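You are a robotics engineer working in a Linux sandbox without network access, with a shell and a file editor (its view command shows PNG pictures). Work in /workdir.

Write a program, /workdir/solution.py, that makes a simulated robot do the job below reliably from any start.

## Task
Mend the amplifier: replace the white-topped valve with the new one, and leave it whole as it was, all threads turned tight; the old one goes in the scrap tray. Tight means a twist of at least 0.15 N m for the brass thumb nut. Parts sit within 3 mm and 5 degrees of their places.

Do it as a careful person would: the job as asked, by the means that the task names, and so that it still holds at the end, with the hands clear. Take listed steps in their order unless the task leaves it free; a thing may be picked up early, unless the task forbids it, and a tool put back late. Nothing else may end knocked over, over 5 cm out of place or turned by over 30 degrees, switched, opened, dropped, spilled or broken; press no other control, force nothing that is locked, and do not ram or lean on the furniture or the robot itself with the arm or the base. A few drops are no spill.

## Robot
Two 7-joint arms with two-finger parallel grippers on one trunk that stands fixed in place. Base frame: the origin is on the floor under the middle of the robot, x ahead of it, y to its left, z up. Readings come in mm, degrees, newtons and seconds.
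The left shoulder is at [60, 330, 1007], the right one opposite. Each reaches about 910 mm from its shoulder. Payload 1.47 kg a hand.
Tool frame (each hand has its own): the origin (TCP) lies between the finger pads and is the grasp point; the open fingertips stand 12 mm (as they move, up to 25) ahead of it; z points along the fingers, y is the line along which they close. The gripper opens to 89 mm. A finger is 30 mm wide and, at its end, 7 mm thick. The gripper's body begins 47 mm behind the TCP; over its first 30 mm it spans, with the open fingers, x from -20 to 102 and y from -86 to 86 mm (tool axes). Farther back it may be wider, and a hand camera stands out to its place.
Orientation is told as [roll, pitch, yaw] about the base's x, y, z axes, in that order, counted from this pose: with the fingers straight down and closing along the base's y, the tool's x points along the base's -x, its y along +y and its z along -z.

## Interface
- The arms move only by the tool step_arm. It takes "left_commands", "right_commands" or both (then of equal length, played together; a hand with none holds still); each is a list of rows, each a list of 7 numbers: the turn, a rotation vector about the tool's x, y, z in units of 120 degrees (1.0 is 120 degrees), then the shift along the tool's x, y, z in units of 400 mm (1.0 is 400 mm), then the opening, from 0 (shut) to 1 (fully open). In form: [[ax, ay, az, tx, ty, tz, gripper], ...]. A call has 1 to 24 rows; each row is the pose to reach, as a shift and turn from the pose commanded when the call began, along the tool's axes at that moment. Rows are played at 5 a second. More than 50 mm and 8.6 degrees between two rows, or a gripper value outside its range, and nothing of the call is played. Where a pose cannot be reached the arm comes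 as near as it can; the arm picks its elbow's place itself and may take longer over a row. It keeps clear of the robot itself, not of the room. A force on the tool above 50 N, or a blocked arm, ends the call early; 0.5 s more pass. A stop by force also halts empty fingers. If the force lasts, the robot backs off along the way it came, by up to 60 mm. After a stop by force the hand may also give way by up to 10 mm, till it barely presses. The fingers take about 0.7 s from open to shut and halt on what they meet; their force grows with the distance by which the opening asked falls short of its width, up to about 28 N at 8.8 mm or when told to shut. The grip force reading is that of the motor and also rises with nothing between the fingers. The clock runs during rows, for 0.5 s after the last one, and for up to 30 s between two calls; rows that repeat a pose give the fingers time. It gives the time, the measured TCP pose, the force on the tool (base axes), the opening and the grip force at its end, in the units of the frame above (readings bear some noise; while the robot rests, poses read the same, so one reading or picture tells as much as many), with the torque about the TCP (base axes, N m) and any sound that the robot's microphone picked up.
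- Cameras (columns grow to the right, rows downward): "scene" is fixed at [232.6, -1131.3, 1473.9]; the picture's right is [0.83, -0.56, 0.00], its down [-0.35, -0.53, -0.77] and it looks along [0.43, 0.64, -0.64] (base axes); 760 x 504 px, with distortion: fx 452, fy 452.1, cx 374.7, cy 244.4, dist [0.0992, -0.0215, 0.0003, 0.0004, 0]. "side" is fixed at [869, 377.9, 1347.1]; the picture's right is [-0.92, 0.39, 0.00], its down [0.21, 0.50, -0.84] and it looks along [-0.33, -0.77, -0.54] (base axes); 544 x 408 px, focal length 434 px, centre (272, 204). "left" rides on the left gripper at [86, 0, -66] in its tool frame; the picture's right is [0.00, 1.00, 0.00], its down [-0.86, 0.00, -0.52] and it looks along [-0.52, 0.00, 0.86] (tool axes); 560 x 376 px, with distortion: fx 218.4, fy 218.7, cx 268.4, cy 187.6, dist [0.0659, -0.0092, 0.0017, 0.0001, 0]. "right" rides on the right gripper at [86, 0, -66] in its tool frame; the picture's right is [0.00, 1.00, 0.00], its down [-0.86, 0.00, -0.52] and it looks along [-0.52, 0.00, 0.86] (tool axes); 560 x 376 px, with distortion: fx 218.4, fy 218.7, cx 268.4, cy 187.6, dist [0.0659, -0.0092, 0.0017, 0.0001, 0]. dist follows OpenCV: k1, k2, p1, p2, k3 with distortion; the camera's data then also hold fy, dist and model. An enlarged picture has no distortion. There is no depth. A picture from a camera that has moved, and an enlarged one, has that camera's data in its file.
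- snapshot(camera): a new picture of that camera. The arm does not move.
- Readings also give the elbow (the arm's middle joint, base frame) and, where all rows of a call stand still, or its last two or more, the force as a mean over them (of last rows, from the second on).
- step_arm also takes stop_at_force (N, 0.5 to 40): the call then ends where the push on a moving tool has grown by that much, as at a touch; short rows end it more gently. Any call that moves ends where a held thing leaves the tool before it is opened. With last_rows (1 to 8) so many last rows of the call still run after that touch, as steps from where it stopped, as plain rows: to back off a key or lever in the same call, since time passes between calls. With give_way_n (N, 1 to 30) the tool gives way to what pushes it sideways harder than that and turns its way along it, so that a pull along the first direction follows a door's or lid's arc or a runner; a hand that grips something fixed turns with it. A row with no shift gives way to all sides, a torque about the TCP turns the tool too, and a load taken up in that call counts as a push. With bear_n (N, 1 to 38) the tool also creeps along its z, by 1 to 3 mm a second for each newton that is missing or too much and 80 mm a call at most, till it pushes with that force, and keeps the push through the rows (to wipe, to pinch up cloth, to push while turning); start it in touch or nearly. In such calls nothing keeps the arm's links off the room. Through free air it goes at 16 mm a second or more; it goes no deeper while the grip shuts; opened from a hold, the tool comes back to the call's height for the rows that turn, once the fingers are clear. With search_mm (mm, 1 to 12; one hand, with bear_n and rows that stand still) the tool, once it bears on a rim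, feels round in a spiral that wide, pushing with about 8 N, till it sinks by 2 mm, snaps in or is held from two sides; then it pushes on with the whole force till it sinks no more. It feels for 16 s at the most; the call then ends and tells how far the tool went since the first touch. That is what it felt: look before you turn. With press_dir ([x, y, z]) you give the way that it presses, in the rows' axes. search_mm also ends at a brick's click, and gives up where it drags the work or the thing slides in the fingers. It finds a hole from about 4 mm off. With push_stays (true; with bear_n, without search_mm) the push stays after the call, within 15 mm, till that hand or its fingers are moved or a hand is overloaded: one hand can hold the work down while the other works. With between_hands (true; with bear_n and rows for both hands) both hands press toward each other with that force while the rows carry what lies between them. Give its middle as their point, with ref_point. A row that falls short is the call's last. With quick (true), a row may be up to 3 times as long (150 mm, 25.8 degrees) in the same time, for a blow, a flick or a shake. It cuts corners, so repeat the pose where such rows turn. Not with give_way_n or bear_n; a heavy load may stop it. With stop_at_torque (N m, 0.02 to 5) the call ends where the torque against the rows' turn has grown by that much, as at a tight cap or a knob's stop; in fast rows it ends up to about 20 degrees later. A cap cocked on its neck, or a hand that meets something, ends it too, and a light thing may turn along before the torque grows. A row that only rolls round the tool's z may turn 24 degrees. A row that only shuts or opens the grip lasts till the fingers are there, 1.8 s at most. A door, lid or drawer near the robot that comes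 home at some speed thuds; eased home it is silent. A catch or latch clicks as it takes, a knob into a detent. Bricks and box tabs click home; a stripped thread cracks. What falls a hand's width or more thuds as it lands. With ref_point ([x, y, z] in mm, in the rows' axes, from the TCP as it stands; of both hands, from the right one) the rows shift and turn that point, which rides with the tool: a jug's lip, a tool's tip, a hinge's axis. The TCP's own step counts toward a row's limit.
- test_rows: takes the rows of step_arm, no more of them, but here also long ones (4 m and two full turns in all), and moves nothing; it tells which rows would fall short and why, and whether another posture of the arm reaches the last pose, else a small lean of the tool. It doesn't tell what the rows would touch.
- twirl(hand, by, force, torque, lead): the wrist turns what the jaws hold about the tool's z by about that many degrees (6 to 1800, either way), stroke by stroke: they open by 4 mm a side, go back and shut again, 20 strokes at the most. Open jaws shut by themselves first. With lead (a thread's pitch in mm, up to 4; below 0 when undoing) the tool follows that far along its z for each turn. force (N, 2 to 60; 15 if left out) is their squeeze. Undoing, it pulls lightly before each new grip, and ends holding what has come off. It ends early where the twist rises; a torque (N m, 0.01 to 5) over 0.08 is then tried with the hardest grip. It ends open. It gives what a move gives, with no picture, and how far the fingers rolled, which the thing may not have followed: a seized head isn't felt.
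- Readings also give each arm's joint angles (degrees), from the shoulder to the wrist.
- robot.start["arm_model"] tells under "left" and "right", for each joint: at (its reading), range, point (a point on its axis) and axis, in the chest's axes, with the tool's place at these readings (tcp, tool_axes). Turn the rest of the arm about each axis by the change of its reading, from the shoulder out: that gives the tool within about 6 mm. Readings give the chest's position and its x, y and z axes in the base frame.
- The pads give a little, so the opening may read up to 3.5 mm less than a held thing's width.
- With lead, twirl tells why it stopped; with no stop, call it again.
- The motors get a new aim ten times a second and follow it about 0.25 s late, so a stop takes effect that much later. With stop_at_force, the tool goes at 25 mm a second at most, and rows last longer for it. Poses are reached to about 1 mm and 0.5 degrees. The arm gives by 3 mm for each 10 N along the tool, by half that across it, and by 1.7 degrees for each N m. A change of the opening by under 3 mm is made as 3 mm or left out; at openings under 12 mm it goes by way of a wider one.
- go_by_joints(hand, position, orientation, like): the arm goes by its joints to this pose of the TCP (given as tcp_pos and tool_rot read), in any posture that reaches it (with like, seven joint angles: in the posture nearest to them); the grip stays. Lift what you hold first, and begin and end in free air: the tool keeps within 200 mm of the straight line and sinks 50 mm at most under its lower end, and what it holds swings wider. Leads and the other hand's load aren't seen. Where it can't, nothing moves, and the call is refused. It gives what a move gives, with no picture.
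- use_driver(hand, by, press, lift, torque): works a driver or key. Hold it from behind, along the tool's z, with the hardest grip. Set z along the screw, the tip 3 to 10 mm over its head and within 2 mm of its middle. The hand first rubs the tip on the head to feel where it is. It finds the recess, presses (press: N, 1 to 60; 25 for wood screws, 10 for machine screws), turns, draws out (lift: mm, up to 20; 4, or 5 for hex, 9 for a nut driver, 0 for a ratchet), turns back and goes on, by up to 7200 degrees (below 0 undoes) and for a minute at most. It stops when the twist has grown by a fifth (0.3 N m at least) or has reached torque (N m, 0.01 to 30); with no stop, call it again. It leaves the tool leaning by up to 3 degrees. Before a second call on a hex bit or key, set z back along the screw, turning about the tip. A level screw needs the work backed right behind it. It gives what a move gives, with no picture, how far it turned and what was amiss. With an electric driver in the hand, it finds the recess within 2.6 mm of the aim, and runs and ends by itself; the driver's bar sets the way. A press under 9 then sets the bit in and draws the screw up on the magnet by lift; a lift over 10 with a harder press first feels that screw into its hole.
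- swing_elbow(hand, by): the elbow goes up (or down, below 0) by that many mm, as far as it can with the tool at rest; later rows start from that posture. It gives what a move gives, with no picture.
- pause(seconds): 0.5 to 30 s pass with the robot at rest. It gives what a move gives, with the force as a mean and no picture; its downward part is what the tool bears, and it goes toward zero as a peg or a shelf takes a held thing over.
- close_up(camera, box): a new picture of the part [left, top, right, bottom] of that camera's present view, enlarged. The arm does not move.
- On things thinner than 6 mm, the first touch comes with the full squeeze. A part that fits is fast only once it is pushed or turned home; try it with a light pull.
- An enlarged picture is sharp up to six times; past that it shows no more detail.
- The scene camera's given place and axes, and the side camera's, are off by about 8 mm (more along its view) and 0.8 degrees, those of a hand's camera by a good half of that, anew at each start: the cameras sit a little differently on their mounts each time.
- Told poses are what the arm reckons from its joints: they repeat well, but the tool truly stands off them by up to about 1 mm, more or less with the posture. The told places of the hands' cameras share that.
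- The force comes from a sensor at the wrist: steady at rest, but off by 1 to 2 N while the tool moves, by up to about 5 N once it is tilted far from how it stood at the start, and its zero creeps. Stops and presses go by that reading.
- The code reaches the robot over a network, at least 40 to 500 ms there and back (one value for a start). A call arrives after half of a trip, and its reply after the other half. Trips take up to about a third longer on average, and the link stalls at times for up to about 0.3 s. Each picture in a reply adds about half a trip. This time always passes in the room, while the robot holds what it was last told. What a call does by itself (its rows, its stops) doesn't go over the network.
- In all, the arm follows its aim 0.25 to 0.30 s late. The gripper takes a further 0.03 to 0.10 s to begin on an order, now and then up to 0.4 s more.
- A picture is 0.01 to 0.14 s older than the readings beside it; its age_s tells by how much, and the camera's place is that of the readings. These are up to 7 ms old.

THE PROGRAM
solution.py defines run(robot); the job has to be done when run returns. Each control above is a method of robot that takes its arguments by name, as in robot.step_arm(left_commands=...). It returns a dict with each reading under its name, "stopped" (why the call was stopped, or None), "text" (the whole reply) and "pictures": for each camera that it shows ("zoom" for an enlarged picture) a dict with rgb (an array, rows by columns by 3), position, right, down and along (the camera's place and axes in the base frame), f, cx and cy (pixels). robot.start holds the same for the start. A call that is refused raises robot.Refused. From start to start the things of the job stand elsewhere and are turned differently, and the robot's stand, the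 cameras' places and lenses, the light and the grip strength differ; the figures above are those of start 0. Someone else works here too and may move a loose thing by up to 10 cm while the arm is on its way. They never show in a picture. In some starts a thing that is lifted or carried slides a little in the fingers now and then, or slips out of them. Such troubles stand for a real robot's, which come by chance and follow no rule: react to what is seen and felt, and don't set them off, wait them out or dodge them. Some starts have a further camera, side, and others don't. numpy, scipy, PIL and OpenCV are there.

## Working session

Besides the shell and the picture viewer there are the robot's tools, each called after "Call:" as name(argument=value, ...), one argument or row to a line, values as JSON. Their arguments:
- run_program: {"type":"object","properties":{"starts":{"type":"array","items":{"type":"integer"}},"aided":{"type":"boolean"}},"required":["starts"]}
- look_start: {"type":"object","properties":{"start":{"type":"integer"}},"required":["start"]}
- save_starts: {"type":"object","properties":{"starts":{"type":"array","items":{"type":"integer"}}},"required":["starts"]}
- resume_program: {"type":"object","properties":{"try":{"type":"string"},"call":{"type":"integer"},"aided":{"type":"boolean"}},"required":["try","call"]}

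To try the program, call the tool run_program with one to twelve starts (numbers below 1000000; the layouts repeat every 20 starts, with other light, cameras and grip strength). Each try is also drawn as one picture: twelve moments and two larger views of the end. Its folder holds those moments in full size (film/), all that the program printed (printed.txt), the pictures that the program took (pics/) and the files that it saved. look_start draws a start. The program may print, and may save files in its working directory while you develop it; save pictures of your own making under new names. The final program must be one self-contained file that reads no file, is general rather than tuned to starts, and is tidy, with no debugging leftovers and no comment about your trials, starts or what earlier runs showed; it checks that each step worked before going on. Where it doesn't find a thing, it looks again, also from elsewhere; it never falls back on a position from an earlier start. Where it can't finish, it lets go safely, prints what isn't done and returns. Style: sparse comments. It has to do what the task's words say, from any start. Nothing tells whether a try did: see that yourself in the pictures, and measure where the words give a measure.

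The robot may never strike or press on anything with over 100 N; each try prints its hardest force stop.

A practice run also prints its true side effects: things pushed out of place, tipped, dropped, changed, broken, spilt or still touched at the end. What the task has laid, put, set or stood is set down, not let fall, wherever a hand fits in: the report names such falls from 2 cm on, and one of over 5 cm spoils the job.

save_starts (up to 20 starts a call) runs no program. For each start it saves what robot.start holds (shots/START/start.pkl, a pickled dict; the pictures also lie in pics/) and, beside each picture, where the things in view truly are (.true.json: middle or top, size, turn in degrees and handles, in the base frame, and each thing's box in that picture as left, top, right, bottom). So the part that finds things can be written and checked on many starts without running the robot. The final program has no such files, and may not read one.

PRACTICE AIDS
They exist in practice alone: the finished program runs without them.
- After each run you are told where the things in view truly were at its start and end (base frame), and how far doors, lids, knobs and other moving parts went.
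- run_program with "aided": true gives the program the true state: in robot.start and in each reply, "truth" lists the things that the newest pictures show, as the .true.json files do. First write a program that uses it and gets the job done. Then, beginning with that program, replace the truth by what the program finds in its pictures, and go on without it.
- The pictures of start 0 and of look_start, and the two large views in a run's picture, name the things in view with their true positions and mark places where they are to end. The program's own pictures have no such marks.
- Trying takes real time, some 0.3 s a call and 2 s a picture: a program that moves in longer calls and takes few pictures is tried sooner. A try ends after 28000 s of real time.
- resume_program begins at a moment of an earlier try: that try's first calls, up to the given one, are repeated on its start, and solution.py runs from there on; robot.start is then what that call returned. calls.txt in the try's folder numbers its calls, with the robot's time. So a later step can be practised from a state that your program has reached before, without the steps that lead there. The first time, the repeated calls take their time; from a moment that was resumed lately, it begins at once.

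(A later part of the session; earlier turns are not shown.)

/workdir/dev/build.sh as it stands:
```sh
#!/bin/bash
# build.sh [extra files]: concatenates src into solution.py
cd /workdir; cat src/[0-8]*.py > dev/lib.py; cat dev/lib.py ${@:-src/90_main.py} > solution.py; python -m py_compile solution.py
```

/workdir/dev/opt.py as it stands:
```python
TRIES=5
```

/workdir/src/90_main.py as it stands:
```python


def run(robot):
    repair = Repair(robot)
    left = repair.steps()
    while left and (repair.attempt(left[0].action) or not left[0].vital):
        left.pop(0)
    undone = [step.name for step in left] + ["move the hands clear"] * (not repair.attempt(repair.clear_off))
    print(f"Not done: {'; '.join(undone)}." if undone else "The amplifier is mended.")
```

Call:
run_program(
  starts=[60,61,62,63,64,65,66,67,68,69,70,71],
)

```text
start 60: the program ran to its end; ended at 795 s after 338 calls; force stops 0; side effects: none; picture: runs/029_start60/film.png
truly, at the start (base frame, mm): valve power amplifier middle [706.0, -375.0, 821.0], turned -99.0 degrees; retaining bar middle [666.0, -369.0, 884.0], turned -99.0 degrees; valve middle [672.0, -334.0, 840.0], turned -99.0 degrees; valve middle [517.0, -827.0, 755.0], turned -2.0 degrees; brass thumb nut middle [679.0, -288.0, 897.0], turned -99.0 degrees; brass thumb nut middle [654.0, -451.0, 897.0], turned -99.0 degrees; white-topped valve middle [661.0, -405.0, 840.0], turned -99.0 degrees; poweramp scrap top [627.0, -109.0, 744.0], turned -113.0 degrees
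truly, at the end (base frame, mm): valve power amplifier middle [706.0, -375.0, 821.0], turned -99.0 degrees; retaining bar middle [665.0, -370.0, 884.0], turned -99.0 degrees; valve middle [672.0, -334.0, 840.0], turned -99.0 degrees; valve middle [660.0, -405.0, 840.0], turned -101.0 degrees; brass thumb nut middle [679.0, -288.0, 897.0], turned 53.0 degrees; brass thumb nut middle [654.0, -450.0, 897.0], turned 44.0 degrees; white-topped valve middle [625.0, -113.0, 759.0], turned -150.0 degrees; poweramp scrap top [627.0, -109.0, 744.0], turned -113.0 degrees
truly, parts that move: power amplifier level knob turns from 0 (shut) to 270 (open) degrees: 100 at the start, 100 to 100 on the way, 100 at the end; power amplifier presence knob turns from 0 (shut) to 270 (open) degrees: 100 at the start, 100 to 100 on the way, 100 at the end
The amplifier is mended.

start 61: the program ran to its end; ended at 725 s after 336 calls; force stops 0; side effects: none; picture: runs/029_start61/film.png
truly, at the start (base frame, mm): valve power amplifier middle [405.0, -480.0, 821.0], turned -141.0 degrees; retaining bar middle [380.0, -448.0, 884.0], turned -141.0 degrees; valve middle [408.0, -426.0, 840.0], turned -141.0 degrees; valve middle [191.0, -714.0, 755.0], turned -137.0 degrees; brass thumb nut middle [444.0, -397.0, 897.0], turned -141.0 degrees; brass thumb nut middle [316.0, -500.0, 897.0], turned -141.0 degrees; white-topped valve middle [352.0, -471.0, 840.0], turned -141.0 degrees; poweramp scrap top [659.0, -165.0, 744.0], turned -133.0 degrees; power amplifier level knob middle [291.0, -453.0, 771.0], turned to 100.0 degrees (shut 0.0, open 270.0); power amplifier presence knob middle [256.0, -482.0, 771.0], turned to 100.0 degrees (shut 0.0, open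 270.0); amplifier leaflet middle [636.0, -668.0, 873.0], turned -151.0 degrees; valve holder middle [250.0, -646.0, 752.0], turned -135.0 degrees; scrap tray middle [659.0, -165.0, 755.0], turned -133.0 degrees
truly, at the end (base frame, mm): valve power amplifier middle [405.0, -479.0, 821.0], turned -141.0 degrees; retaining bar middle [379.0, -449.0, 884.0], turned -142.0 degrees; valve middle [408.0, -426.0, 840.0], turned -141.0 degrees; valve middle [352.0, -471.0, 840.0], turned -141.0 degrees; brass thumb nut middle [444.0, -397.0, 897.0], turned -27.0 degrees; brass thumb nut middle [316.0, -500.0, 897.0], turned -6.0 degrees; white-topped valve middle [669.0, -174.0, 759.0], turned 24.0 degrees; poweramp scrap top [659.0, -165.0, 744.0], turned -133.0 degrees; power amplifier level knob middle [291.0, -453.0, 771.0], turned to 100.0 degrees (shut 0.0, open 270.0); power amplifier presence knob middle [256.0, -481.0, 771.0], turned to 100.0 degrees (shut 0.0, open 270.0)
truly, parts that move: power amplifier level knob turns from 0 (shut) to 270 (open) degrees: 100 at the start, 100 to 100 on the way, 100 at the end; power amplifier presence knob turns from 0 (shut) to 270 (open) degrees: 100 at the start, 100 to 100 on the way, 100 at the end
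Setback: the right hand did not get where it was sent
The amplifier is mended.

start 62: the program ran to its end; ended at 781 s after 342 calls; force stops 0; side effects: none; picture: runs/029_start62/film.png
truly, at the start (base frame, mm): valve power amplifier middle [694.0, -275.0, 821.0], turned -82.0 degrees; retaining bar middle [654.0, -280.0, 884.0], turned -82.0 degrees; valve middle [650.0, -245.0, 840.0], turned -82.0 degrees; valve middle [664.0, -617.0, 761.0], turned 49.0 degrees; brass thumb nut middle [643.0, -199.0, 897.0], turned -82.0 degrees; brass thumb nut middle [665.0, -362.0, 897.0], turned -82.0 degrees; white-topped valve middle [659.0, -316.0, 840.0], turned -82.0 degrees; poweramp scrap top [631.0, 65.0, 744.0], turned -76.0 degrees
truly, at the end (base frame, mm): valve power amplifier middle [694.0, -275.0, 821.0], turned -82.0 degrees; retaining bar middle [655.0, -280.0, 884.0], turned -82.0 degrees; valve middle [649.0, -245.0, 840.0], turned -82.0 degrees; valve middle [659.0, -316.0, 840.0], turned -82.0 degrees; brass thumb nut middle [643.0, -199.0, 897.0], turned 47.0 degrees; brass thumb nut middle [665.0, -362.0, 897.0], turned 76.0 degrees; white-topped valve middle [641.0, 67.0, 759.0], turned 80.0 degrees; poweramp scrap top [631.0, 65.0, 744.0], turned -76.0 degrees
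truly, parts that move: power amplifier level knob turns from 0 (shut) to 270 (open) degrees: 100 at the start, 100 to 100 on the way, 100 at the end; power amplifier presence knob turns from 0 (shut) to 270 (open) degrees: 100 at the start, 100 to 100 on the way, 100 at the end
The amplifier is mended.

start 63: the program ran to its end; ended at 709 s after 335 calls; force stops 0; side effects: none; picture: runs/029_start63/film.png
truly, at the start (base frame, mm): valve power amplifier middle [681.0, -246.0, 821.0], turned -93.0 degrees; retaining bar middle [641.0, -244.0, 884.0], turned -93.0 degrees; valve middle [643.0, -208.0, 840.0], turned -93.0 degrees; valve middle [603.0, -633.0, 755.0], turned -93.0 degrees; brass thumb nut middle [645.0, -162.0, 897.0], turned -93.0 degrees; brass thumb nut middle [637.0, -326.0, 897.0], turned -93.0 degrees; white-topped valve middle [639.0, -280.0, 840.0], turned -93.0 degrees; poweramp scrap top [624.0, 204.0, 744.0], turned -68.0 degrees; power amplifier level knob middle [585.0, -313.0, 771.0], turned to 100.0 degrees (shut 0.0, open 270.0); power amplifier presence knob middle [583.0, -358.0, 771.0], turned to 100.0 degrees (shut 0.0, open 270.0)
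truly, at the end (base frame, mm): valve power amplifier middle [681.0, -245.0, 821.0], turned -93.0 degrees; retaining bar middle [641.0, -243.0, 884.0], turned -93.0 degrees; valve middle [643.0, -208.0, 840.0], turned -93.0 degrees; valve middle [639.0, -280.0, 840.0], turned -92.0 degrees; brass thumb nut middle [645.0, -162.0, 897.0], turned 65.0 degrees; brass thumb nut middle [637.0, -325.0, 897.0], turned 99.0 degrees; white-topped valve middle [633.0, 207.0, 759.0], turned 89.0 degrees; poweramp scrap top [624.0, 204.0, 744.0], turned -68.0 degrees
truly, parts that move: power amplifier level knob turns from 0 (shut) to 270 (open) degrees: 100 at the start, 100 to 100 on the way, 100 at the end; power amplifier presence knob turns from 0 (shut) to 270 (open) degrees: 100 at the start, 100 to 100 on the way, 100 at the end
The amplifier is mended.

start 64: the program ran to its end; ended at 980 s after 428 calls; force stops 0; side effects: none; picture: runs/029_start64/film.png
truly, at the start (base frame, mm): valve power amplifier middle [661.0, 7.0, 821.0], turned -92.0 degrees; retaining bar middle [621.0, 8.0, 884.0], turned -92.0 degrees; valve middle [622.0, 44.0, 840.0], turned -92.0 degrees; valve middle [576.0, -383.0, 755.0], turned -176.0 degrees; brass thumb nut middle [623.0, 90.0, 897.0], turned -92.0 degrees; brass thumb nut middle [618.0, -74.0, 897.0], turned -92.0 degrees; white-topped valve middle [620.0, -28.0, 840.0], turned -92.0 degrees; poweramp scrap top [625.0, 262.0, 744.0], turned -90.0 degrees; power amplifier presence knob middle [565.0, -108.0, 771.0], turned to 100.0 degrees (shut 0.0, open 270.0); power amplifier level knob middle [567.0, -63.0, 771.0], turned to 100.0 degrees (shut 0.0, open 270.0)
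truly, at the end (base frame, mm): valve power amplifier middle [661.0, 7.0, 821.0], turned -92.0 degrees; retaining bar middle [621.0, 8.0, 884.0], turned -92.0 degrees; valve middle [622.0, 44.0, 840.0], turned -92.0 degrees; valve middle [619.0, -28.0, 840.0], turned -91.0 degrees; brass thumb nut middle [623.0, 90.0, 897.0], turned 39.0 degrees; brass thumb nut middle [618.0, -74.0, 897.0], turned -3.0 degrees; white-topped valve middle [626.0, 271.0, 759.0], turned 111.0 degrees; poweramp scrap top [625.0, 262.0, 744.0], turned -90.0 degrees
truly, parts that move: power amplifier presence knob turns from 0 (shut) to 270 (open) degrees: 100 at the start, 100 to 100 on the way, 100 at the end; power amplifier level knob turns from 0 (shut) to 270 (open) degrees: 100 at the start, 100 to 100 on the way, 100 at the end
Setback: the second nut did not come down on its place
Setback: the new valve sits askew
Setback: the right hand did not get where it was sent
The amplifier is mended.

start 65: the program ran to its end; ended at 2316 s after 732 calls; force stops 0; side effects: none; picture: runs/029_start65/film.png
truly, at the start (base frame, mm): valve power amplifier middle [667.0, -226.0, 821.0], turned -111.0 degrees; retaining bar middle [630.0, -211.0, 884.0], turned -111.0 degrees; valve middle [643.0, -178.0, 840.0], turned -111.0 degrees; valve middle [755.0, -505.0, 755.0], turned 176.0 degrees; brass thumb nut middle [659.0, -135.0, 897.0], turned -111.0 degrees; brass thumb nut middle [600.0, -288.0, 897.0], turned -111.0 degrees; white-topped valve middle [617.0, -245.0, 840.0], turned -111.0 degrees; poweramp scrap top [619.0, 146.0, 744.0], turned -99.0 degrees; scrap tray middle [619.0, 146.0, 755.0], turned -99.0 degrees; power amplifier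 presence knob middle [539.0, -302.0, 771.0], turned to 100.0 degrees (shut 0.0, open 270.0); power amplifier level knob middle [555.0, -260.0, 771.0], turned to 100.0 degrees (shut 0.0, open 270.0)
truly, at the end (base frame, mm): valve power amplifier middle [667.0, -226.0, 821.0], turned -111.0 degrees; retaining bar middle [661.0, -640.0, 746.0], turned -150.0 degrees; valve middle [643.0, -178.0, 840.0], turned -111.0 degrees; valve middle [646.0, -472.0, 800.0], turned 66.0 degrees; brass thumb nut middle [560.0, -79.0, 746.0], turned 56.0 degrees; brass thumb nut middle [580.0, 1.0, 746.0], turned 48.0 degrees; white-topped valve middle [716.0, -47.0, 755.0], turned 85.0 degrees; poweramp scrap top [619.0, 146.0, 744.0], turned -99.0 degrees
truly, parts that move: power amplifier presence knob turns from 0 (shut) to 270 (open) degrees: 100 at the start, 100 to 100 on the way, 100 at the end; power amplifier level knob turns from 0 (shut) to 270 (open) degrees: 100 at the start, 100 to 100 on the way, 100 at the end
Setback: the scrap tray is no longer in its place
Setback: the old valve was not found
Setback: the old valve was not found
Setback: the old valve was not found
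Setback: the old valve was not found
Setback: the old valve was not found
Setback: the old valve was not found
Not done: put the old valve in the scrap tray; have the first nut at hand; have the second nut at hand; plug in the new valve; put the bar back; tighten the second nut; tighten the first nut; see the old valve in the scrap tray.

start 66: the program ran to its end; ended at 774 s after 342 calls; force stops 0; side effects: none; picture: runs/029_start66/film.png
truly, at the start (base frame, mm): valve power amplifier middle [696.0, 86.0, 821.0], turned -104.0 degrees; retaining bar middle [657.0, 96.0, 884.0], turned -104.0 degrees; valve middle [666.0, 131.0, 840.0], turned -104.0 degrees; valve middle [556.0, -220.0, 755.0], turned -54.0 degrees; brass thumb nut middle [677.0, 175.0, 897.0], turned -104.0 degrees; brass thumb nut middle [637.0, 16.0, 897.0], turned -104.0 degrees; white-topped valve middle [648.0, 61.0, 840.0], turned -104.0 degrees; poweramp scrap top [630.0, 399.0, 744.0], turned -92.0 degrees; power amplifier presence knob middle [578.0, -5.0, 771.0], turned to 100.0 degrees (shut 0.0, open 270.0)
truly, at the end (base frame, mm): valve power amplifier middle [696.0, 86.0, 821.0], turned -104.0 degrees; retaining bar middle [657.0, 95.0, 884.0], turned -104.0 degrees; valve middle [666.0, 131.0, 840.0], turned -104.0 degrees; valve middle [648.0, 61.0, 840.0], turned -104.0 degrees; brass thumb nut middle [677.0, 175.0, 897.0], turned 69.0 degrees; brass thumb nut middle [637.0, 16.0, 897.0], turned 26.0 degrees; white-topped valve middle [622.0, 389.0, 759.0], turned -143.0 degrees; poweramp scrap top [630.0, 399.0, 744.0], turned -92.0 degrees
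truly, parts that move: power amplifier presence knob turns from 0 (shut) to 270 (open) degrees: 100 at the start, 100 to 100 on the way, 100 at the end; power amplifier level knob turns from 0 (shut) to 270 (open) degrees: 100 at the start, 100 to 100 on the way, 100 at the end
The amplifier is mended.

start 67: the program ran to its end; ended at 313 s after 123 calls; force stops 0; side effects: none; picture: runs/029_start67/film.png
truly, at the start (base frame, mm): valve power amplifier middle [662.0, 187.0, 821.0], turned -76.0 degrees; retaining bar middle [623.0, 177.0, 884.0], turned -76.0 degrees; valve middle [614.0, 212.0, 840.0], turned -76.0 degrees; valve middle [565.0, -18.0, 755.0], turned 127.0 degrees; brass thumb nut middle [603.0, 257.0, 897.0], turned -76.0 degrees; brass thumb nut middle [643.0, 98.0, 897.0], turned -76.0 degrees; white-topped valve middle [632.0, 142.0, 840.0], turned -76.0 degrees; poweramp scrap top [612.0, 539.0, 744.0], turned -93.0 degrees; power amplifier presence knob middle [601.0, 51.0, 771.0], turned to 100.0 degrees (shut 0.0, open 270.0); power amplifier level knob middle [590.0, 95.0, 771.0], turned to 100.0 degrees (shut 0.0, open 270.0); valve holder middle [631.0, -96.0, 752.0], turned -93.0 degrees
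truly, at the end (base frame, mm): valve power amplifier middle [616.0, 279.0, 821.0], turned -98.0 degrees; retaining bar middle [577.0, 285.0, 884.0], turned -98.0 degrees; valve middle [581.0, 320.0, 840.0], turned -98.0 degrees; valve middle [662.0, -242.0, 755.0], turned 35.0 degrees; brass thumb nut middle [588.0, 366.0, 897.0], turned -100.0 degrees; brass thumb nut middle [566.0, 203.0, 897.0], turned -98.0 degrees; white-topped valve middle [571.0, 249.0, 840.0], turned -98.0 degrees; poweramp scrap top [612.0, 539.0, 744.0], turned -93.0 degrees
truly, parts that move: power amplifier presence knob turns from 0 (shut) to 270 (open) degrees: 100 at the start, 100 to 100 on the way, 100 at the end; power amplifier level knob turns from 0 (shut) to 270 (open) degrees: 100 at the start, 100 to 100 on the way, 100 at the end
Setback: the amplifier was not recognised
Setback: the amplifier was not recognised
Setback: the amplifier was not recognised
Setback: the amplifier was not recognised
Setback: the amplifier was not recognised
Setback: the amplifier was not recognised
Setback: the amplifier was not recognised
Not done: stand the new valve in its holder; take off the first nut; take off the second nut; take off the bar; put the old valve in the scrap tray; have the first nut at hand; have the second nut at hand; plug in the new valve; put the bar back; tighten the second nut; tighten the first nut; see the old valve in the scrap tray.

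start 68: the program ran to its end; ended at 733 s after 331 calls; force stops 0; side effects: none; picture: runs/029_start68/film.png
truly, at the start (base frame, mm): valve power amplifier middle [672.0, -141.0, 821.0], turned -110.0 degrees; retaining bar middle [634.0, -127.0, 884.0], turned -110.0 degrees; valve middle [647.0, -93.0, 840.0], turned -110.0 degrees; valve middle [528.0, -462.0, 755.0], turned 44.0 degrees; brass thumb nut middle [662.0, -50.0, 897.0], turned -110.0 degrees; brass thumb nut middle [607.0, -204.0, 897.0], turned -110.0 degrees; white-topped valve middle [622.0, -161.0, 840.0], turned -110.0 degrees; poweramp scrap top [656.0, 310.0, 744.0], turned -69.0 degrees; power amplifier presence knob middle [546.0, -220.0, 771.0], turned to 100.0 degrees (shut 0.0, open 270.0); power amplifier level knob middle [561.0, -177.0, 771.0], turned to 100.0 degrees (shut 0.0, open 270.0)
truly, at the end (base frame, mm): valve power amplifier middle [672.0, -141.0, 821.0], turned -110.0 degrees; retaining bar middle [635.0, -126.0, 884.0], turned -109.0 degrees; valve middle [647.0, -93.0, 840.0], turned -110.0 degrees; valve middle [622.0, -161.0, 840.0], turned -111.0 degrees; brass thumb nut middle [662.0, -50.0, 897.0], turned 64.0 degrees; brass thumb nut middle [607.0, -204.0, 897.0], turned 81.0 degrees; white-topped valve middle [662.0, 317.0, 759.0], turned 133.0 degrees; poweramp scrap top [656.0, 310.0, 744.0], turned -69.0 degrees
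truly, parts that move: power amplifier presence knob turns from 0 (shut) to 270 (open) degrees: 100 at the start, 100 to 100 on the way, 100 at the end; power amplifier level knob turns from 0 (shut) to 270 (open) degrees: 100 at the start, 100 to 100 on the way, 100 at the end
The amplifier is mended.

start 69: the program ran to its end; ended at 762 s after 310 calls; force stops 0; side effects: none; picture: runs/029_start69/film.png
truly, at the start (base frame, mm): valve power amplifier middle [579.0, -430.0, 821.0], turned -115.0 degrees; retaining bar middle [543.0, -413.0, 884.0], turned -115.0 degrees; valve middle [558.0, -381.0, 840.0], turned -115.0 degrees; valve middle [458.0, -657.0, 755.0], turned 140.0 degrees; brass thumb nut middle [578.0, -339.0, 897.0], turned -115.0 degrees; brass thumb nut middle [508.0, -487.0, 897.0], turned -115.0 degrees; white-topped valve middle [528.0, -446.0, 840.0], turned -115.0 degrees; poweramp scrap top [893.0, -92.0, 744.0], turned -124.0 degrees; power amplifier presence knob middle [446.0, -497.0, 771.0], turned to 100.0 degrees (shut 0.0, open 270.0); power amplifier level knob middle [465.0, -456.0, 771.0], turned to 100.0 degrees (shut 0.0, open 270.0)
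truly, at the end (base frame, mm): valve power amplifier middle [579.0, -430.0, 821.0], turned -115.0 degrees; retaining bar middle [543.0, -414.0, 884.0], turned -115.0 degrees; valve middle [558.0, -381.0, 840.0], turned -115.0 degrees; valve middle [527.0, -446.0, 840.0], turned -116.0 degrees; brass thumb nut middle [578.0, -339.0, 897.0], turned 46.0 degrees; brass thumb nut middle [616.0, -340.0, 796.0], turned 117.0 degrees; white-topped valve middle [902.0, -93.0, 759.0], turned -90.0 degrees; poweramp scrap top [893.0, -92.0, 744.0], turned -124.0 degrees; power amplifier presence knob middle [446.0, -497.0, 771.0], turned to 100.0 degrees (shut 0.0, open 270.0); power amplifier level knob middle [465.0, -456.0, 771.0], turned to 100.0 degrees (shut 0.0, open 270.0); valve holder middle [362.0, -575.0, 752.0], turned -107.0 degrees
truly, parts that move: power amplifier presence knob turns from 0 (shut) to 270 (open) degrees: 100 at the start, 100 to 100 on the way, 100 at the end; power amplifier level knob turns from 0 (shut) to 270 (open) degrees: 100 at the start, 100 to 100 on the way, 100 at the end
Setback: the right hand did not get where it was sent
Setback: the first nut could not be laid on the bench
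Setback: the first nut could not be laid on the bench
Setback: the first nut could not be laid on the bench
Setback: the first nut could not be laid on the bench
Setback: the first nut could not be laid on the bench
Setback: the first nut could not be laid on the bench
Setback: the first nut could not be laid on the bench
Setback: the first nut could not be laid on the bench
Setback: the first nut could not be laid on the bench
Setback: the first nut could not be laid on the bench
Setback: the first nut could not be laid on the bench
Setback: the first nut could not be laid on the bench
Setback: the first nut could not be laid on the bench
Setback: the first nut could not be laid on the bench
Setback: the first nut could not be laid on the bench
Setback: the first nut could not be laid on the bench
Setback: the first nut could not be laid on the bench
Setback: the first nut could not be laid on the bench
Setback: the first nut could not be laid on the bench
Setback: the first nut could not be laid on the bench
Not done: tighten the first nut; see the old valve in the scrap tray.

start 70: the program ran to its end; ended at 828 s after 357 calls; force stops 1, the hardest at 56 N; side effects: none; picture: runs/029_start70/film.png
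truly, at the start (base frame, mm): valve power amplifier middle [732.0, -383.0, 821.0], turned -75.0 degrees; retaining bar middle [694.0, -394.0, 884.0], turned -75.0 degrees; valve middle [684.0, -359.0, 840.0], turned -75.0 degrees; valve middle [647.0, -677.0, 761.0], turned 128.0 degrees; brass thumb nut middle [672.0, -315.0, 897.0], turned -75.0 degrees; brass thumb nut middle [715.0, -473.0, 897.0], turned -75.0 degrees; white-topped valve middle [703.0, -428.0, 840.0], turned -75.0 degrees; poweramp scrap top [647.0, 64.0, 744.0], turned -81.0 degrees; scrap tray middle [647.0, 64.0, 755.0], turned -81.0 degrees
truly, at the end (base frame, mm): valve power amplifier middle [731.0, -388.0, 821.0], turned -73.0 degrees; retaining bar middle [693.0, -399.0, 884.0], turned -74.0 degrees; valve middle [683.0, -364.0, 840.0], turned -73.0 degrees; valve middle [703.0, -434.0, 840.0], turned -74.0 degrees; brass thumb nut middle [669.0, -320.0, 897.0], turned 65.0 degrees; brass thumb nut middle [716.0, -478.0, 897.0], turned 72.0 degrees; white-topped valve middle [656.0, 66.0, 759.0], turned -104.0 degrees; poweramp scrap top [647.0, 64.0, 744.0], turned -81.0 degrees
truly, parts that move: power amplifier level knob turns from 0 (shut) to 270 (open) degrees: 100 at the start, 100 to 100 on the way, 100 at the end; power amplifier presence knob turns from 0 (shut) to 270 (open) degrees: 100 at the start, 100 to 100 on the way, 100 at the end
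Setback: the right hand did not get where it was sent
The amplifier is mended.

start 71: the program ran to its end; ended at 994 s after 448 calls; force stops 0; side effects: none; picture: runs/029_start71/film.png
truly, at the start (base frame, mm): valve power amplifier middle [678.0, 70.0, 821.0], turned -48.0 degrees; retaining bar middle [648.0, 43.0, 884.0], turned -48.0 degrees; valve middle [624.0, 70.0, 840.0], turned -48.0 degrees; valve middle [531.0, -219.0, 755.0], turned 7.0 degrees; brass thumb nut middle [594.0, 105.0, 897.0], turned -48.0 degrees; brass thumb nut middle [703.0, -18.0, 897.0], turned -48.0 degrees; white-topped valve middle [672.0, 16.0, 840.0], turned -48.0 degrees; poweramp scrap top [643.0, 463.0, 744.0], turned -61.0 degrees
truly, at the end (base frame, mm): valve power amplifier middle [678.0, 70.0, 821.0], turned -49.0 degrees; retaining bar middle [649.0, 43.0, 884.0], turned -48.0 degrees; valve middle [624.0, 70.0, 840.0], turned -49.0 degrees; valve middle [672.0, 16.0, 840.0], turned -47.0 degrees; brass thumb nut middle [594.0, 105.0, 897.0], turned 97.0 degrees; brass thumb nut middle [702.0, -18.0, 897.0], turned -16.0 degrees; white-topped valve middle [643.0, 473.0, 759.0], turned -24.0 degrees; poweramp scrap top [643.0, 463.0, 744.0], turned -61.0 degrees
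truly, parts that move: power amplifier level knob turns from 0 (shut) to 270 (open) degrees: 100 at the start, 100 to 100 on the way, 100 at the end; power amplifier presence knob turns from 0 (shut) to 270 (open) degrees: 100 at the start, 100 to 100 on the way, 100 at the end
The amplifier is mended.
```

```bash
cd /workdir; cat /tmp/m_plain.txt | cut -c1-170; ls runs/029_start70; sed -n 1,3p runs/029_start70/calls.txt | cut -c1-250; grep -n -i "stop" runs/029_start70/calls.txt | grep -v "changed by as much" | cut -c1-250 | head
```

```text
plain 0 L0 ok 352 50s  nR90 nR65 fR0 sR0 bR0 oR20 nR16 nR16 bR0 sR0 fR0  
plain 1 L1 ok 307 44s nR35 fR0 sR0 bR0 oR20 nR0 bR0 sR0 fR0  
plain 2 L2 ok 316 85s  nR90 fR0 sR0 bR10 oR20 nR0 bR10 sR0 fR0  
plain 3 L3 ok 314 290s  nR35 fR0 sR0 bR0 oR20 nR0 bR0 sR0 fR0  
plain 4 L4 ok 317 173s  nR65 fR0 sL0 bR0 oL10 nR0 bR0 sL0 fR0  
plain 5 L5 ok 319 99s nR65 fR0 sR0 bR0 oR30 nR0 bR0 sR0 fR0  
plain 6 L6 ok 324 132s  nR35 fL0 sL0 bL0 oL10 nR8 bL0 sL0 fL0  
plain 7 L7 ok 338 180s  nL130 nR65 fL0 sL0 bL0 oL10 nL8 bL0 sL0 fL0  
plain 8 L8 ok 318 59s  nR65 fR0 sR0 bR0 oL20 nR0 bR0 sR0 fR0  
plain 9 L9 ok 311 71s nR65 fR0 sR0 bR0 oR10 nR0 bR0 sR0 fR0  
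plain 10 L10 ok 328 42s  nR90 nR78 fR0 sR0 bR10 oR30 nR8 bR10 sR0 fR0  
plain 11 L11 ok 423 51s  nR65 fR12 sL0 bL0 oL20 nR0 nR8 bL0 sL0 fR12  
plain 12 L12 ok 344 122s  nR65 fL0 sL0 bL10 oL20 nR0 nL24 bL10 sL0 fL0  
plain 13 L13 ok 351 333s nR110 nR65 fR0 sR0 bR0 oL30 nR0 bR0 sR0 fL8 fR0  
plain 14 L14 ok 351 147s  nL110 nL65 fL0 sL0 bL0 oL10 nL24 nL16 bL0 sL0 fL0  
plain 15 L15 ok 321 98s nR35 fR0 sR0 bR0 oR10 nR0 bR0 sR0 fR0  
plain 16 L16 ok 320 187s  nR65 fL0 sL0 bL0 oL20 nR16 bL0 sL0 fL0  
plain 17 L17 ok 389 87s  nR65 fR8 sL0 bL0 oL20 nR8 bL0 sL0 fR8  
plain 18 L18 ok 317 59s  nR90 fR0 sR0 bR0 oR20 nR0 bR0 sR0 fR0  
plain 19 L19 ok 316 133s nR65 fR0 sR0 bR0 oL20 nR0 bR0 sR0 fR0  
calls.txt
film
film.png
pics
printed.txt
solution.py
1 8.1 s go_by_joints
2 9.3 s step_arm
3 12.3 s go_by_joints
```

View /workdir/runs/029_start69/film.png

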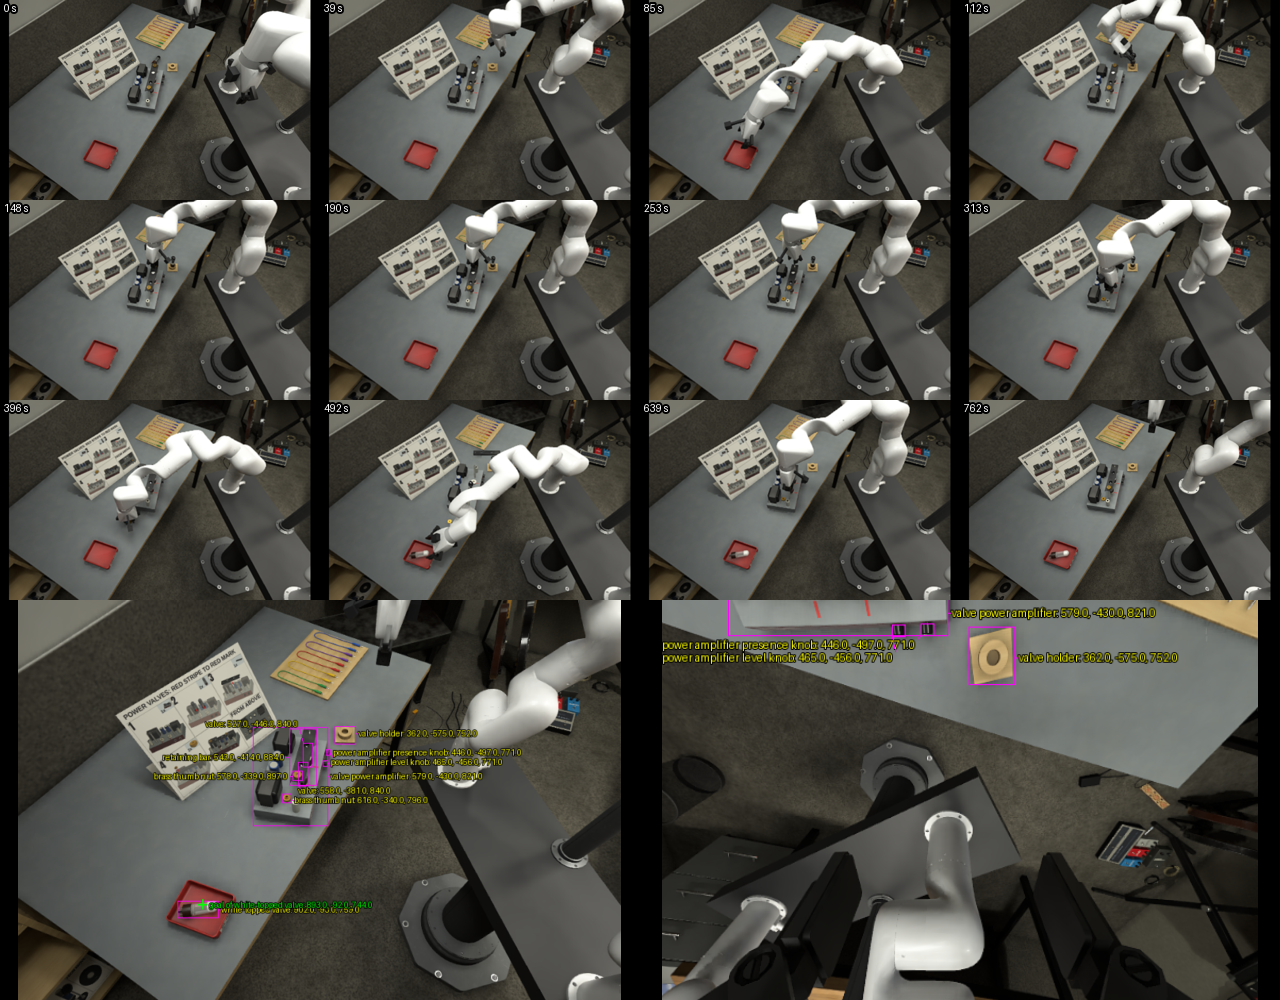

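```bash
cd /workdir; cp solution.py dev/solution_v1.py; dev/build.sh dev/rec.py dev/main.py dev/opt.py
```

```text
(no output)
```

Call:
run_program(
  starts=[61,64,65,67,69,70],
  aided=true,
)

```text
start 61: the program ran to its end; ended at 791 s after 373 calls; force stops 0; side effects: none; picture: runs/030_start61/film.png
truly, at the start (base frame, mm): valve power amplifier middle [405.0, -480.0, 821.0], turned -141.0 degrees; retaining bar middle [380.0, -448.0, 884.0], turned -141.0 degrees; valve middle [408.0, -426.0, 840.0], turned -141.0 degrees; valve middle [191.0, -714.0, 755.0], turned -137.0 degrees; brass thumb nut middle [444.0, -397.0, 897.0], turned -141.0 degrees; brass thumb nut middle [316.0, -500.0, 897.0], turned -141.0 degrees; white-topped valve middle [352.0, -471.0, 840.0], turned -141.0 degrees; poweramp scrap top [659.0, -165.0, 744.0], turned -133.0 degrees; power amplifier level knob middle [291.0, -453.0, 771.0], turned to 100.0 degrees (shut 0.0, open 270.0); power amplifier presence knob middle [256.0, -482.0, 771.0], turned to 100.0 degrees (shut 0.0, open 270.0); amplifier leaflet middle [636.0, -668.0, 873.0], turned -151.0 degrees; valve holder middle [250.0, -646.0, 752.0], turned -135.0 degrees; scrap tray middle [659.0, -165.0, 755.0], turned -133.0 degrees
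truly, at the end (base frame, mm): valve power amplifier middle [405.0, -479.0, 821.0], turned -141.0 degrees; retaining bar middle [381.0, -448.0, 884.0], turned -141.0 degrees; valve middle [408.0, -426.0, 840.0], turned -141.0 degrees; valve middle [351.0, -470.0, 840.0], turned -142.0 degrees; brass thumb nut middle [444.0, -397.0, 897.0], turned -7.0 degrees; brass thumb nut middle [316.0, -500.0, 897.0], turned -5.0 degrees; white-topped valve middle [667.0, -172.0, 759.0], turned 24.0 degrees; poweramp scrap top [659.0, -165.0, 744.0], turned -133.0 degrees; power amplifier level knob middle [291.0, -453.0, 771.0], turned to 100.0 degrees (shut 0.0, open 270.0); power amplifier presence knob middle [256.0, -481.0, 771.0], turned to 100.0 degrees (shut 0.0, open 270.0)
truly, parts that move: power amplifier level knob turns from 0 (shut) to 270 (open) degrees: 100 at the start, 100 to 100 on the way, 100 at the end; power amplifier presence knob turns from 0 (shut) to 270 (open) degrees: 100 at the start, 100 to 100 on the way, 100 at the end
Setback: the new valve was not carried safely
Setback: the bar was not carried safely
done, calls 373

start 64: the program ran to its end; ended at 909 s after 366 calls; force stops 0; side effects: none; picture: runs/030_start64/film.png
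truly, at the start (base frame, mm): valve power amplifier middle [661.0, 7.0, 821.0], turned -92.0 degrees; retaining bar middle [621.0, 8.0, 884.0], turned -92.0 degrees; valve middle [622.0, 44.0, 840.0], turned -92.0 degrees; valve middle [576.0, -383.0, 755.0], turned -176.0 degrees; brass thumb nut middle [623.0, 90.0, 897.0], turned -92.0 degrees; brass thumb nut middle [618.0, -74.0, 897.0], turned -92.0 degrees; white-topped valve middle [620.0, -28.0, 840.0], turned -92.0 degrees; poweramp scrap top [625.0, 262.0, 744.0], turned -90.0 degrees; power amplifier presence knob middle [565.0, -108.0, 771.0], turned to 100.0 degrees (shut 0.0, open 270.0); power amplifier level knob middle [567.0, -63.0, 771.0], turned to 100.0 degrees (shut 0.0, open 270.0)
truly, at the end (base frame, mm): valve power amplifier middle [661.0, 7.0, 821.0], turned -92.0 degrees; retaining bar middle [621.0, 8.0, 884.0], turned -92.0 degrees; valve middle [622.0, 44.0, 840.0], turned -92.0 degrees; valve middle [619.0, -28.0, 840.0], turned -92.0 degrees; brass thumb nut middle [623.0, 90.0, 897.0], turned 51.0 degrees; brass thumb nut middle [618.0, -74.0, 897.0], turned 80.0 degrees; white-topped valve middle [626.0, 269.0, 759.0], turned 112.0 degrees; poweramp scrap top [625.0, 262.0, 744.0], turned -90.0 degrees
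truly, parts that move: power amplifier presence knob turns from 0 (shut) to 270 (open) degrees: 100 at the start, 100 to 100 on the way, 100 at the end; power amplifier level knob turns from 0 (shut) to 270 (open) degrees: 100 at the start, 100 to 100 on the way, 100 at the end
Setback: the right hand did not get where it was sent
done, calls 366

start 65: the program ran to its end; ended at 1433 s after 481 calls; force stops 0; side effects: none; picture: runs/030_start65/film.png
truly, at the start (base frame, mm): valve power amplifier middle [667.0, -226.0, 821.0], turned -111.0 degrees; retaining bar middle [630.0, -211.0, 884.0], turned -111.0 degrees; valve middle [643.0, -178.0, 840.0], turned -111.0 degrees; valve middle [755.0, -505.0, 755.0], turned 176.0 degrees; brass thumb nut middle [659.0, -135.0, 897.0], turned -111.0 degrees; brass thumb nut middle [600.0, -288.0, 897.0], turned -111.0 degrees; white-topped valve middle [617.0, -245.0, 840.0], turned -111.0 degrees; poweramp scrap top [619.0, 146.0, 744.0], turned -99.0 degrees; scrap tray middle [619.0, 146.0, 755.0], turned -99.0 degrees; power amplifier presence knob middle [539.0, -302.0, 771.0], turned to 100.0 degrees (shut 0.0, open 270.0); power amplifier level knob middle [555.0, -260.0, 771.0], turned to 100.0 degrees (shut 0.0, open 270.0)
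truly, at the end (base frame, mm): valve power amplifier middle [667.0, -226.0, 821.0], turned -111.0 degrees; retaining bar middle [661.0, -640.0, 746.0], turned -150.0 degrees; valve middle [643.0, -178.0, 840.0], turned -111.0 degrees; valve middle [641.0, -470.0, 800.0], turned 10.0 degrees; brass thumb nut middle [560.0, -79.0, 746.0], turned 56.0 degrees; brass thumb nut middle [579.0, 2.0, 746.0], turned 46.0 degrees; white-topped valve middle [720.0, -61.0, 755.0], turned -111.0 degrees; poweramp scrap top [619.0, 146.0, 744.0], turned -99.0 degrees; scrap tray middle [619.0, 146.0, 755.0], turned -99.0 degrees; power amplifier level knob middle [555.0, -260.0, 771.0], turned to 100.0 degrees (shut 0.0, open 270.0); power amplifier presence knob middle [539.0, -302.0, 771.0], turned to 100.0 degrees (shut 0.0, open 270.0)
truly, parts that move: power amplifier presence knob turns from 0 (shut) to 270 (open) degrees: 100 at the start, 100 to 100 on the way, 100 at the end; power amplifier level knob turns from 0 (shut) to 270 (open) degrees: 100 at the start, 100 to 100 on the way, 100 at the end
Setback: the new valve was not carried safely
Setback: the scrap tray is no longer in its place
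Setback: the old valve was not found
Setback: the old valve was not found
Setback: the old valve was not found
Setback: the old valve was not found
Not done: put the old valve in the scrap tray

start 67: the program ran to its end; ended at 776 s after 363 calls; force stops 0; side effects: none; picture: runs/030_start67/film.png
truly, at the start (base frame, mm): valve power amplifier middle [662.0, 187.0, 821.0], turned -76.0 degrees; retaining bar middle [623.0, 177.0, 884.0], turned -76.0 degrees; valve middle [614.0, 212.0, 840.0], turned -76.0 degrees; valve middle [565.0, -18.0, 755.0], turned 127.0 degrees; brass thumb nut middle [603.0, 257.0, 897.0], turned -76.0 degrees; brass thumb nut middle [643.0, 98.0, 897.0], turned -76.0 degrees; white-topped valve middle [632.0, 142.0, 840.0], turned -76.0 degrees; poweramp scrap top [612.0, 539.0, 744.0], turned -93.0 degrees; power amplifier presence knob middle [601.0, 51.0, 771.0], turned to 100.0 degrees (shut 0.0, open 270.0); power amplifier level knob middle [590.0, 95.0, 771.0], turned to 100.0 degrees (shut 0.0, open 270.0); valve holder middle [631.0, -96.0, 752.0], turned -93.0 degrees
truly, at the end (base frame, mm): valve power amplifier middle [662.0, 187.0, 821.0], turned -76.0 degrees; retaining bar middle [624.0, 177.0, 884.0], turned -76.0 degrees; valve middle [615.0, 212.0, 840.0], turned -76.0 degrees; valve middle [631.0, 142.0, 840.0], turned -76.0 degrees; brass thumb nut middle [603.0, 257.0, 897.0], turned 58.0 degrees; brass thumb nut middle [643.0, 98.0, 897.0], turned 66.0 degrees; white-topped valve middle [627.0, 538.0, 759.0], turned -115.0 degrees; poweramp scrap top [612.0, 539.0, 744.0], turned -93.0 degrees
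truly, parts that move: power amplifier presence knob turns from 0 (shut) to 270 (open) degrees: 100 at the start, 100 to 100 on the way, 100 at the end; power amplifier level knob turns from 0 (shut) to 270 (open) degrees: 100 at the start, 100 to 100 on the way, 100 at the end
done, calls 363

start 69: the program ran to its end; ended at 818 s after 335 calls; force stops 0; side effects: none; picture: runs/030_start69/film.png
truly, at the start (base frame, mm): valve power amplifier middle [579.0, -430.0, 821.0], turned -115.0 degrees; retaining bar middle [543.0, -413.0, 884.0], turned -115.0 degrees; valve middle [558.0, -381.0, 840.0], turned -115.0 degrees; valve middle [458.0, -657.0, 755.0], turned 140.0 degrees; brass thumb nut middle [578.0, -339.0, 897.0], turned -115.0 degrees; brass thumb nut middle [508.0, -487.0, 897.0], turned -115.0 degrees; white-topped valve middle [528.0, -446.0, 840.0], turned -115.0 degrees; poweramp scrap top [893.0, -92.0, 744.0], turned -124.0 degrees; power amplifier presence knob middle [446.0, -497.0, 771.0], turned to 100.0 degrees (shut 0.0, open 270.0); power amplifier level knob middle [465.0, -456.0, 771.0], turned to 100.0 degrees (shut 0.0, open 270.0)
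truly, at the end (base frame, mm): valve power amplifier middle [579.0, -430.0, 821.0], turned -115.0 degrees; retaining bar middle [543.0, -413.0, 884.0], turned -115.0 degrees; valve middle [558.0, -381.0, 840.0], turned -115.0 degrees; valve middle [527.0, -446.0, 840.0], turned -115.0 degrees; brass thumb nut middle [578.0, -339.0, 897.0], turned 47.0 degrees; brass thumb nut middle [508.0, -487.0, 897.0], turned 18.0 degrees; white-topped valve middle [902.0, -98.0, 759.0], turned 77.0 degrees; poweramp scrap top [893.0, -92.0, 744.0], turned -124.0 degrees; power amplifier presence knob middle [446.0, -497.0, 771.0], turned to 100.0 degrees (shut 0.0, open 270.0); power amplifier level knob middle [465.0, -456.0, 771.0], turned to 100.0 degrees (shut 0.0, open 270.0); valve holder middle [362.0, -575.0, 752.0], turned -107.0 degrees
truly, parts that move: power amplifier presence knob turns from 0 (shut) to 270 (open) degrees: 100 at the start, 100 to 100 on the way, 100 at the end; power amplifier level knob turns from 0 (shut) to 270 (open) degrees: 100 at the start, 100 to 100 on the way, 100 at the end
done, calls 335

start 70: the program ran to its end; ended at 856 s after 366 calls; force stops 0; side effects: none; picture: runs/030_start70/film.png
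truly, at the start (base frame, mm): valve power amplifier middle [732.0, -383.0, 821.0], turned -75.0 degrees; retaining bar middle [694.0, -394.0, 884.0], turned -75.0 degrees; valve middle [684.0, -359.0, 840.0], turned -75.0 degrees; valve middle [647.0, -677.0, 761.0], turned 128.0 degrees; brass thumb nut middle [672.0, -315.0, 897.0], turned -75.0 degrees; brass thumb nut middle [715.0, -473.0, 897.0], turned -75.0 degrees; white-topped valve middle [703.0, -428.0, 840.0], turned -75.0 degrees; poweramp scrap top [647.0, 64.0, 744.0], turned -81.0 degrees; scrap tray middle [647.0, 64.0, 755.0], turned -81.0 degrees
truly, at the end (base frame, mm): valve power amplifier middle [732.0, -383.0, 821.0], turned -75.0 degrees; retaining bar middle [694.0, -393.0, 884.0], turned -75.0 degrees; valve middle [684.0, -359.0, 840.0], turned -75.0 degrees; valve middle [703.0, -428.0, 840.0], turned -75.0 degrees; brass thumb nut middle [672.0, -315.0, 897.0], turned 31.0 degrees; brass thumb nut middle [715.0, -473.0, 897.0], turned -99.0 degrees; white-topped valve middle [654.0, 62.0, 759.0], turned 60.0 degrees; poweramp scrap top [647.0, 64.0, 744.0], turned -81.0 degrees
truly, parts that move: power amplifier level knob turns from 0 (shut) to 270 (open) degrees: 100 at the start, 100 to 100 on the way, 100 at the end; power amplifier presence knob turns from 0 (shut) to 270 (open) degrees: 100 at the start, 100 to 100 on the way, 100 at the end
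done, calls 366
```

```bash
cd /workdir; cat dev/sb.sh; dev/sb.sh '030_start64' 10 230; echo; dev/sb.sh '030_start61' 6 230
```

```text
#!/bin/bash
# sb.sh run [before]: lines before each setback
for d in /workdir/runs/$1; do echo "=== $d"; grep -v "regrip\|twist<unscrew" $d/trace.txt | grep -B${2:-3} "SETBACK\|Traceback" | sed -E 's/ T \[[^]]*\]//' | cut -c1-${3:-210}; done
=== /workdir/runs/030_start64
71 216 step_ r twist<undo<unscrew [619.5 -74.4 920.0] [-0.1 -0.3 -10.0] F [3.3 -2.0 0.1] o 24.0  
75 226 step_ r twist<undo<unscrew [619.6 -74.5 920.8] [-0.2 -0.2 -10.1] F [3.4 -3.4 0.0] o 23.7  
79 236 step_ r twist<undo<unscrew [619.5 -74.6 921.6] [-0.1 -0.2 -10.0] F [2.7 -2.5 -0.1] o 22.7  
83 246 step_ r twist<undo<unscrew [619.6 -74.6 921.8] [0.0 -0.1 -9.7] F [3.4 -1.6 -0.1] o 22.7  
84 247 step_ r undo<unscrew [619.6 -74.6 921.8] [-0.1 -0.1 -9.5] F [1.3 -2.7 -0.1] o 22.7 {'_force': 4} stopped in row 3 (right hand): force
89 258 step_ r twist<undo<unscrew [619.1 -74.1 923.4] [-0.1 -0.3 -9.5] F [2.5 -1.9 -0.1] o 23.0  
90 260 step_ r undo<unscrew [617.4 -72.9 931.2] [-0.1 -0.1 -9.8] F [0.8 -0.1 -0.4] o 23.0 {'_force': 4} 
91 262 step_ r lift<unscrew [618.1 -72.7 945.0] [-0.1 -0.1 -9.8] F [0.3 -0.3 -0.5] o 23.0 {'_force': 22} 
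# route first nut 3.8 ('right', 'lean 0', array([ 0.,  0., 26.]), 'goal', array([ 620., -220.,  740.]), 'tilt 0') 0.1s
92 264 step_ r glide<travel<carry<lay [618.2 -73.1 1015.3] [-0.1 -0.1 -9.9] F [0.4 -0.2 0.0] o 0.0  stopped in row 3 (right hand): the held thing left the tool
# SETBACK the right hand did not get where it was sent

=== /workdir/runs/030_start61
29 86 step_ r set_jaws<take<pick<fetch<into_holder<gather [164.3 -699.0 804.6] [-20.9 44.6 112.5] F [-0.4 -0.4 0.4] o 42.5  
# fit new valve reach 7 sup 0.85 moved [-1.   0.2 -0.2] err [-0.   1.2 -0.8] yaw 116.4/-137.0 tilt 93.0/92 1.1s
31 88 step_ r glide<take<pick<fetch<into_holder<gather [165.7 -701.1 800.2] [-21.4 45.8 112.6] F [-0.5 -0.3 0.4] o 42.5  
32 90 step_ r glide<take<pick<fetch<into_holder<gather [189.9 -720.1 774.5] [-21.5 45.8 112.6] F [-0.5 -0.3 0.1] o 42.5 {'_force': 6} 
33 91 step_ r set_jaws<take<pick<fetch<into_holder<gather [189.8 -720.1 774.6] [-21.4 45.8 112.6] F [-0.2 -0.4 0.3] o 31.4  
34 94 step_ r lift<pick<fetch<into_holder<gather [189.5 -719.9 819.1] [-21.4 45.8 112.6] F [-0.5 -0.4 -0.2] o 0.0 {'_force': 22} stopped in row 5 (right hand): the held thing left the tool
# SETBACK the new valve was not carried safely
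--
227 505 step_ r set_jaws<take<pick<fetch<refit_bar [700.8 -340.5 811.0] [0.1 0.0 -150.5] F [-0.1 -0.2 0.1] o 58.5  
# fit bar reach 7 sup 0.86 moved [-0.3 -0.3  0. ] err [0.5 1.2 0. ] yaw -150.4/-150.0 tilt 0.0/0 0.7s
229 506 step_ r glide<take<pick<fetch<refit_bar [700.4 -339.6 806.2] [0.1 0.0 -150.5] F [0.1 0.3 0.0] o 58.5  
230 509 step_ r glide<take<pick<fetch<refit_bar [700.1 -339.3 766.1] [0.1 0.0 -150.5] F [0.0 -0.6 0.3] o 58.5 {'_force': 6} 
231 510 step_ r set_jaws<take<pick<fetch<refit_bar [700.1 -339.3 766.3] [0.1 0.0 -150.5] F [-0.2 -0.4 0.5] o 39.2  
232 512 step_ r lift<pick<fetch<refit_bar [700.1 -339.7 795.7] [0.1 0.1 -150.5] F [-0.1 -0.2 0.2] o 0.0 {'_force': 22} stopped in row 3 (right hand): the held thing left the tool
# SETBACK the bar was not carried safely
```

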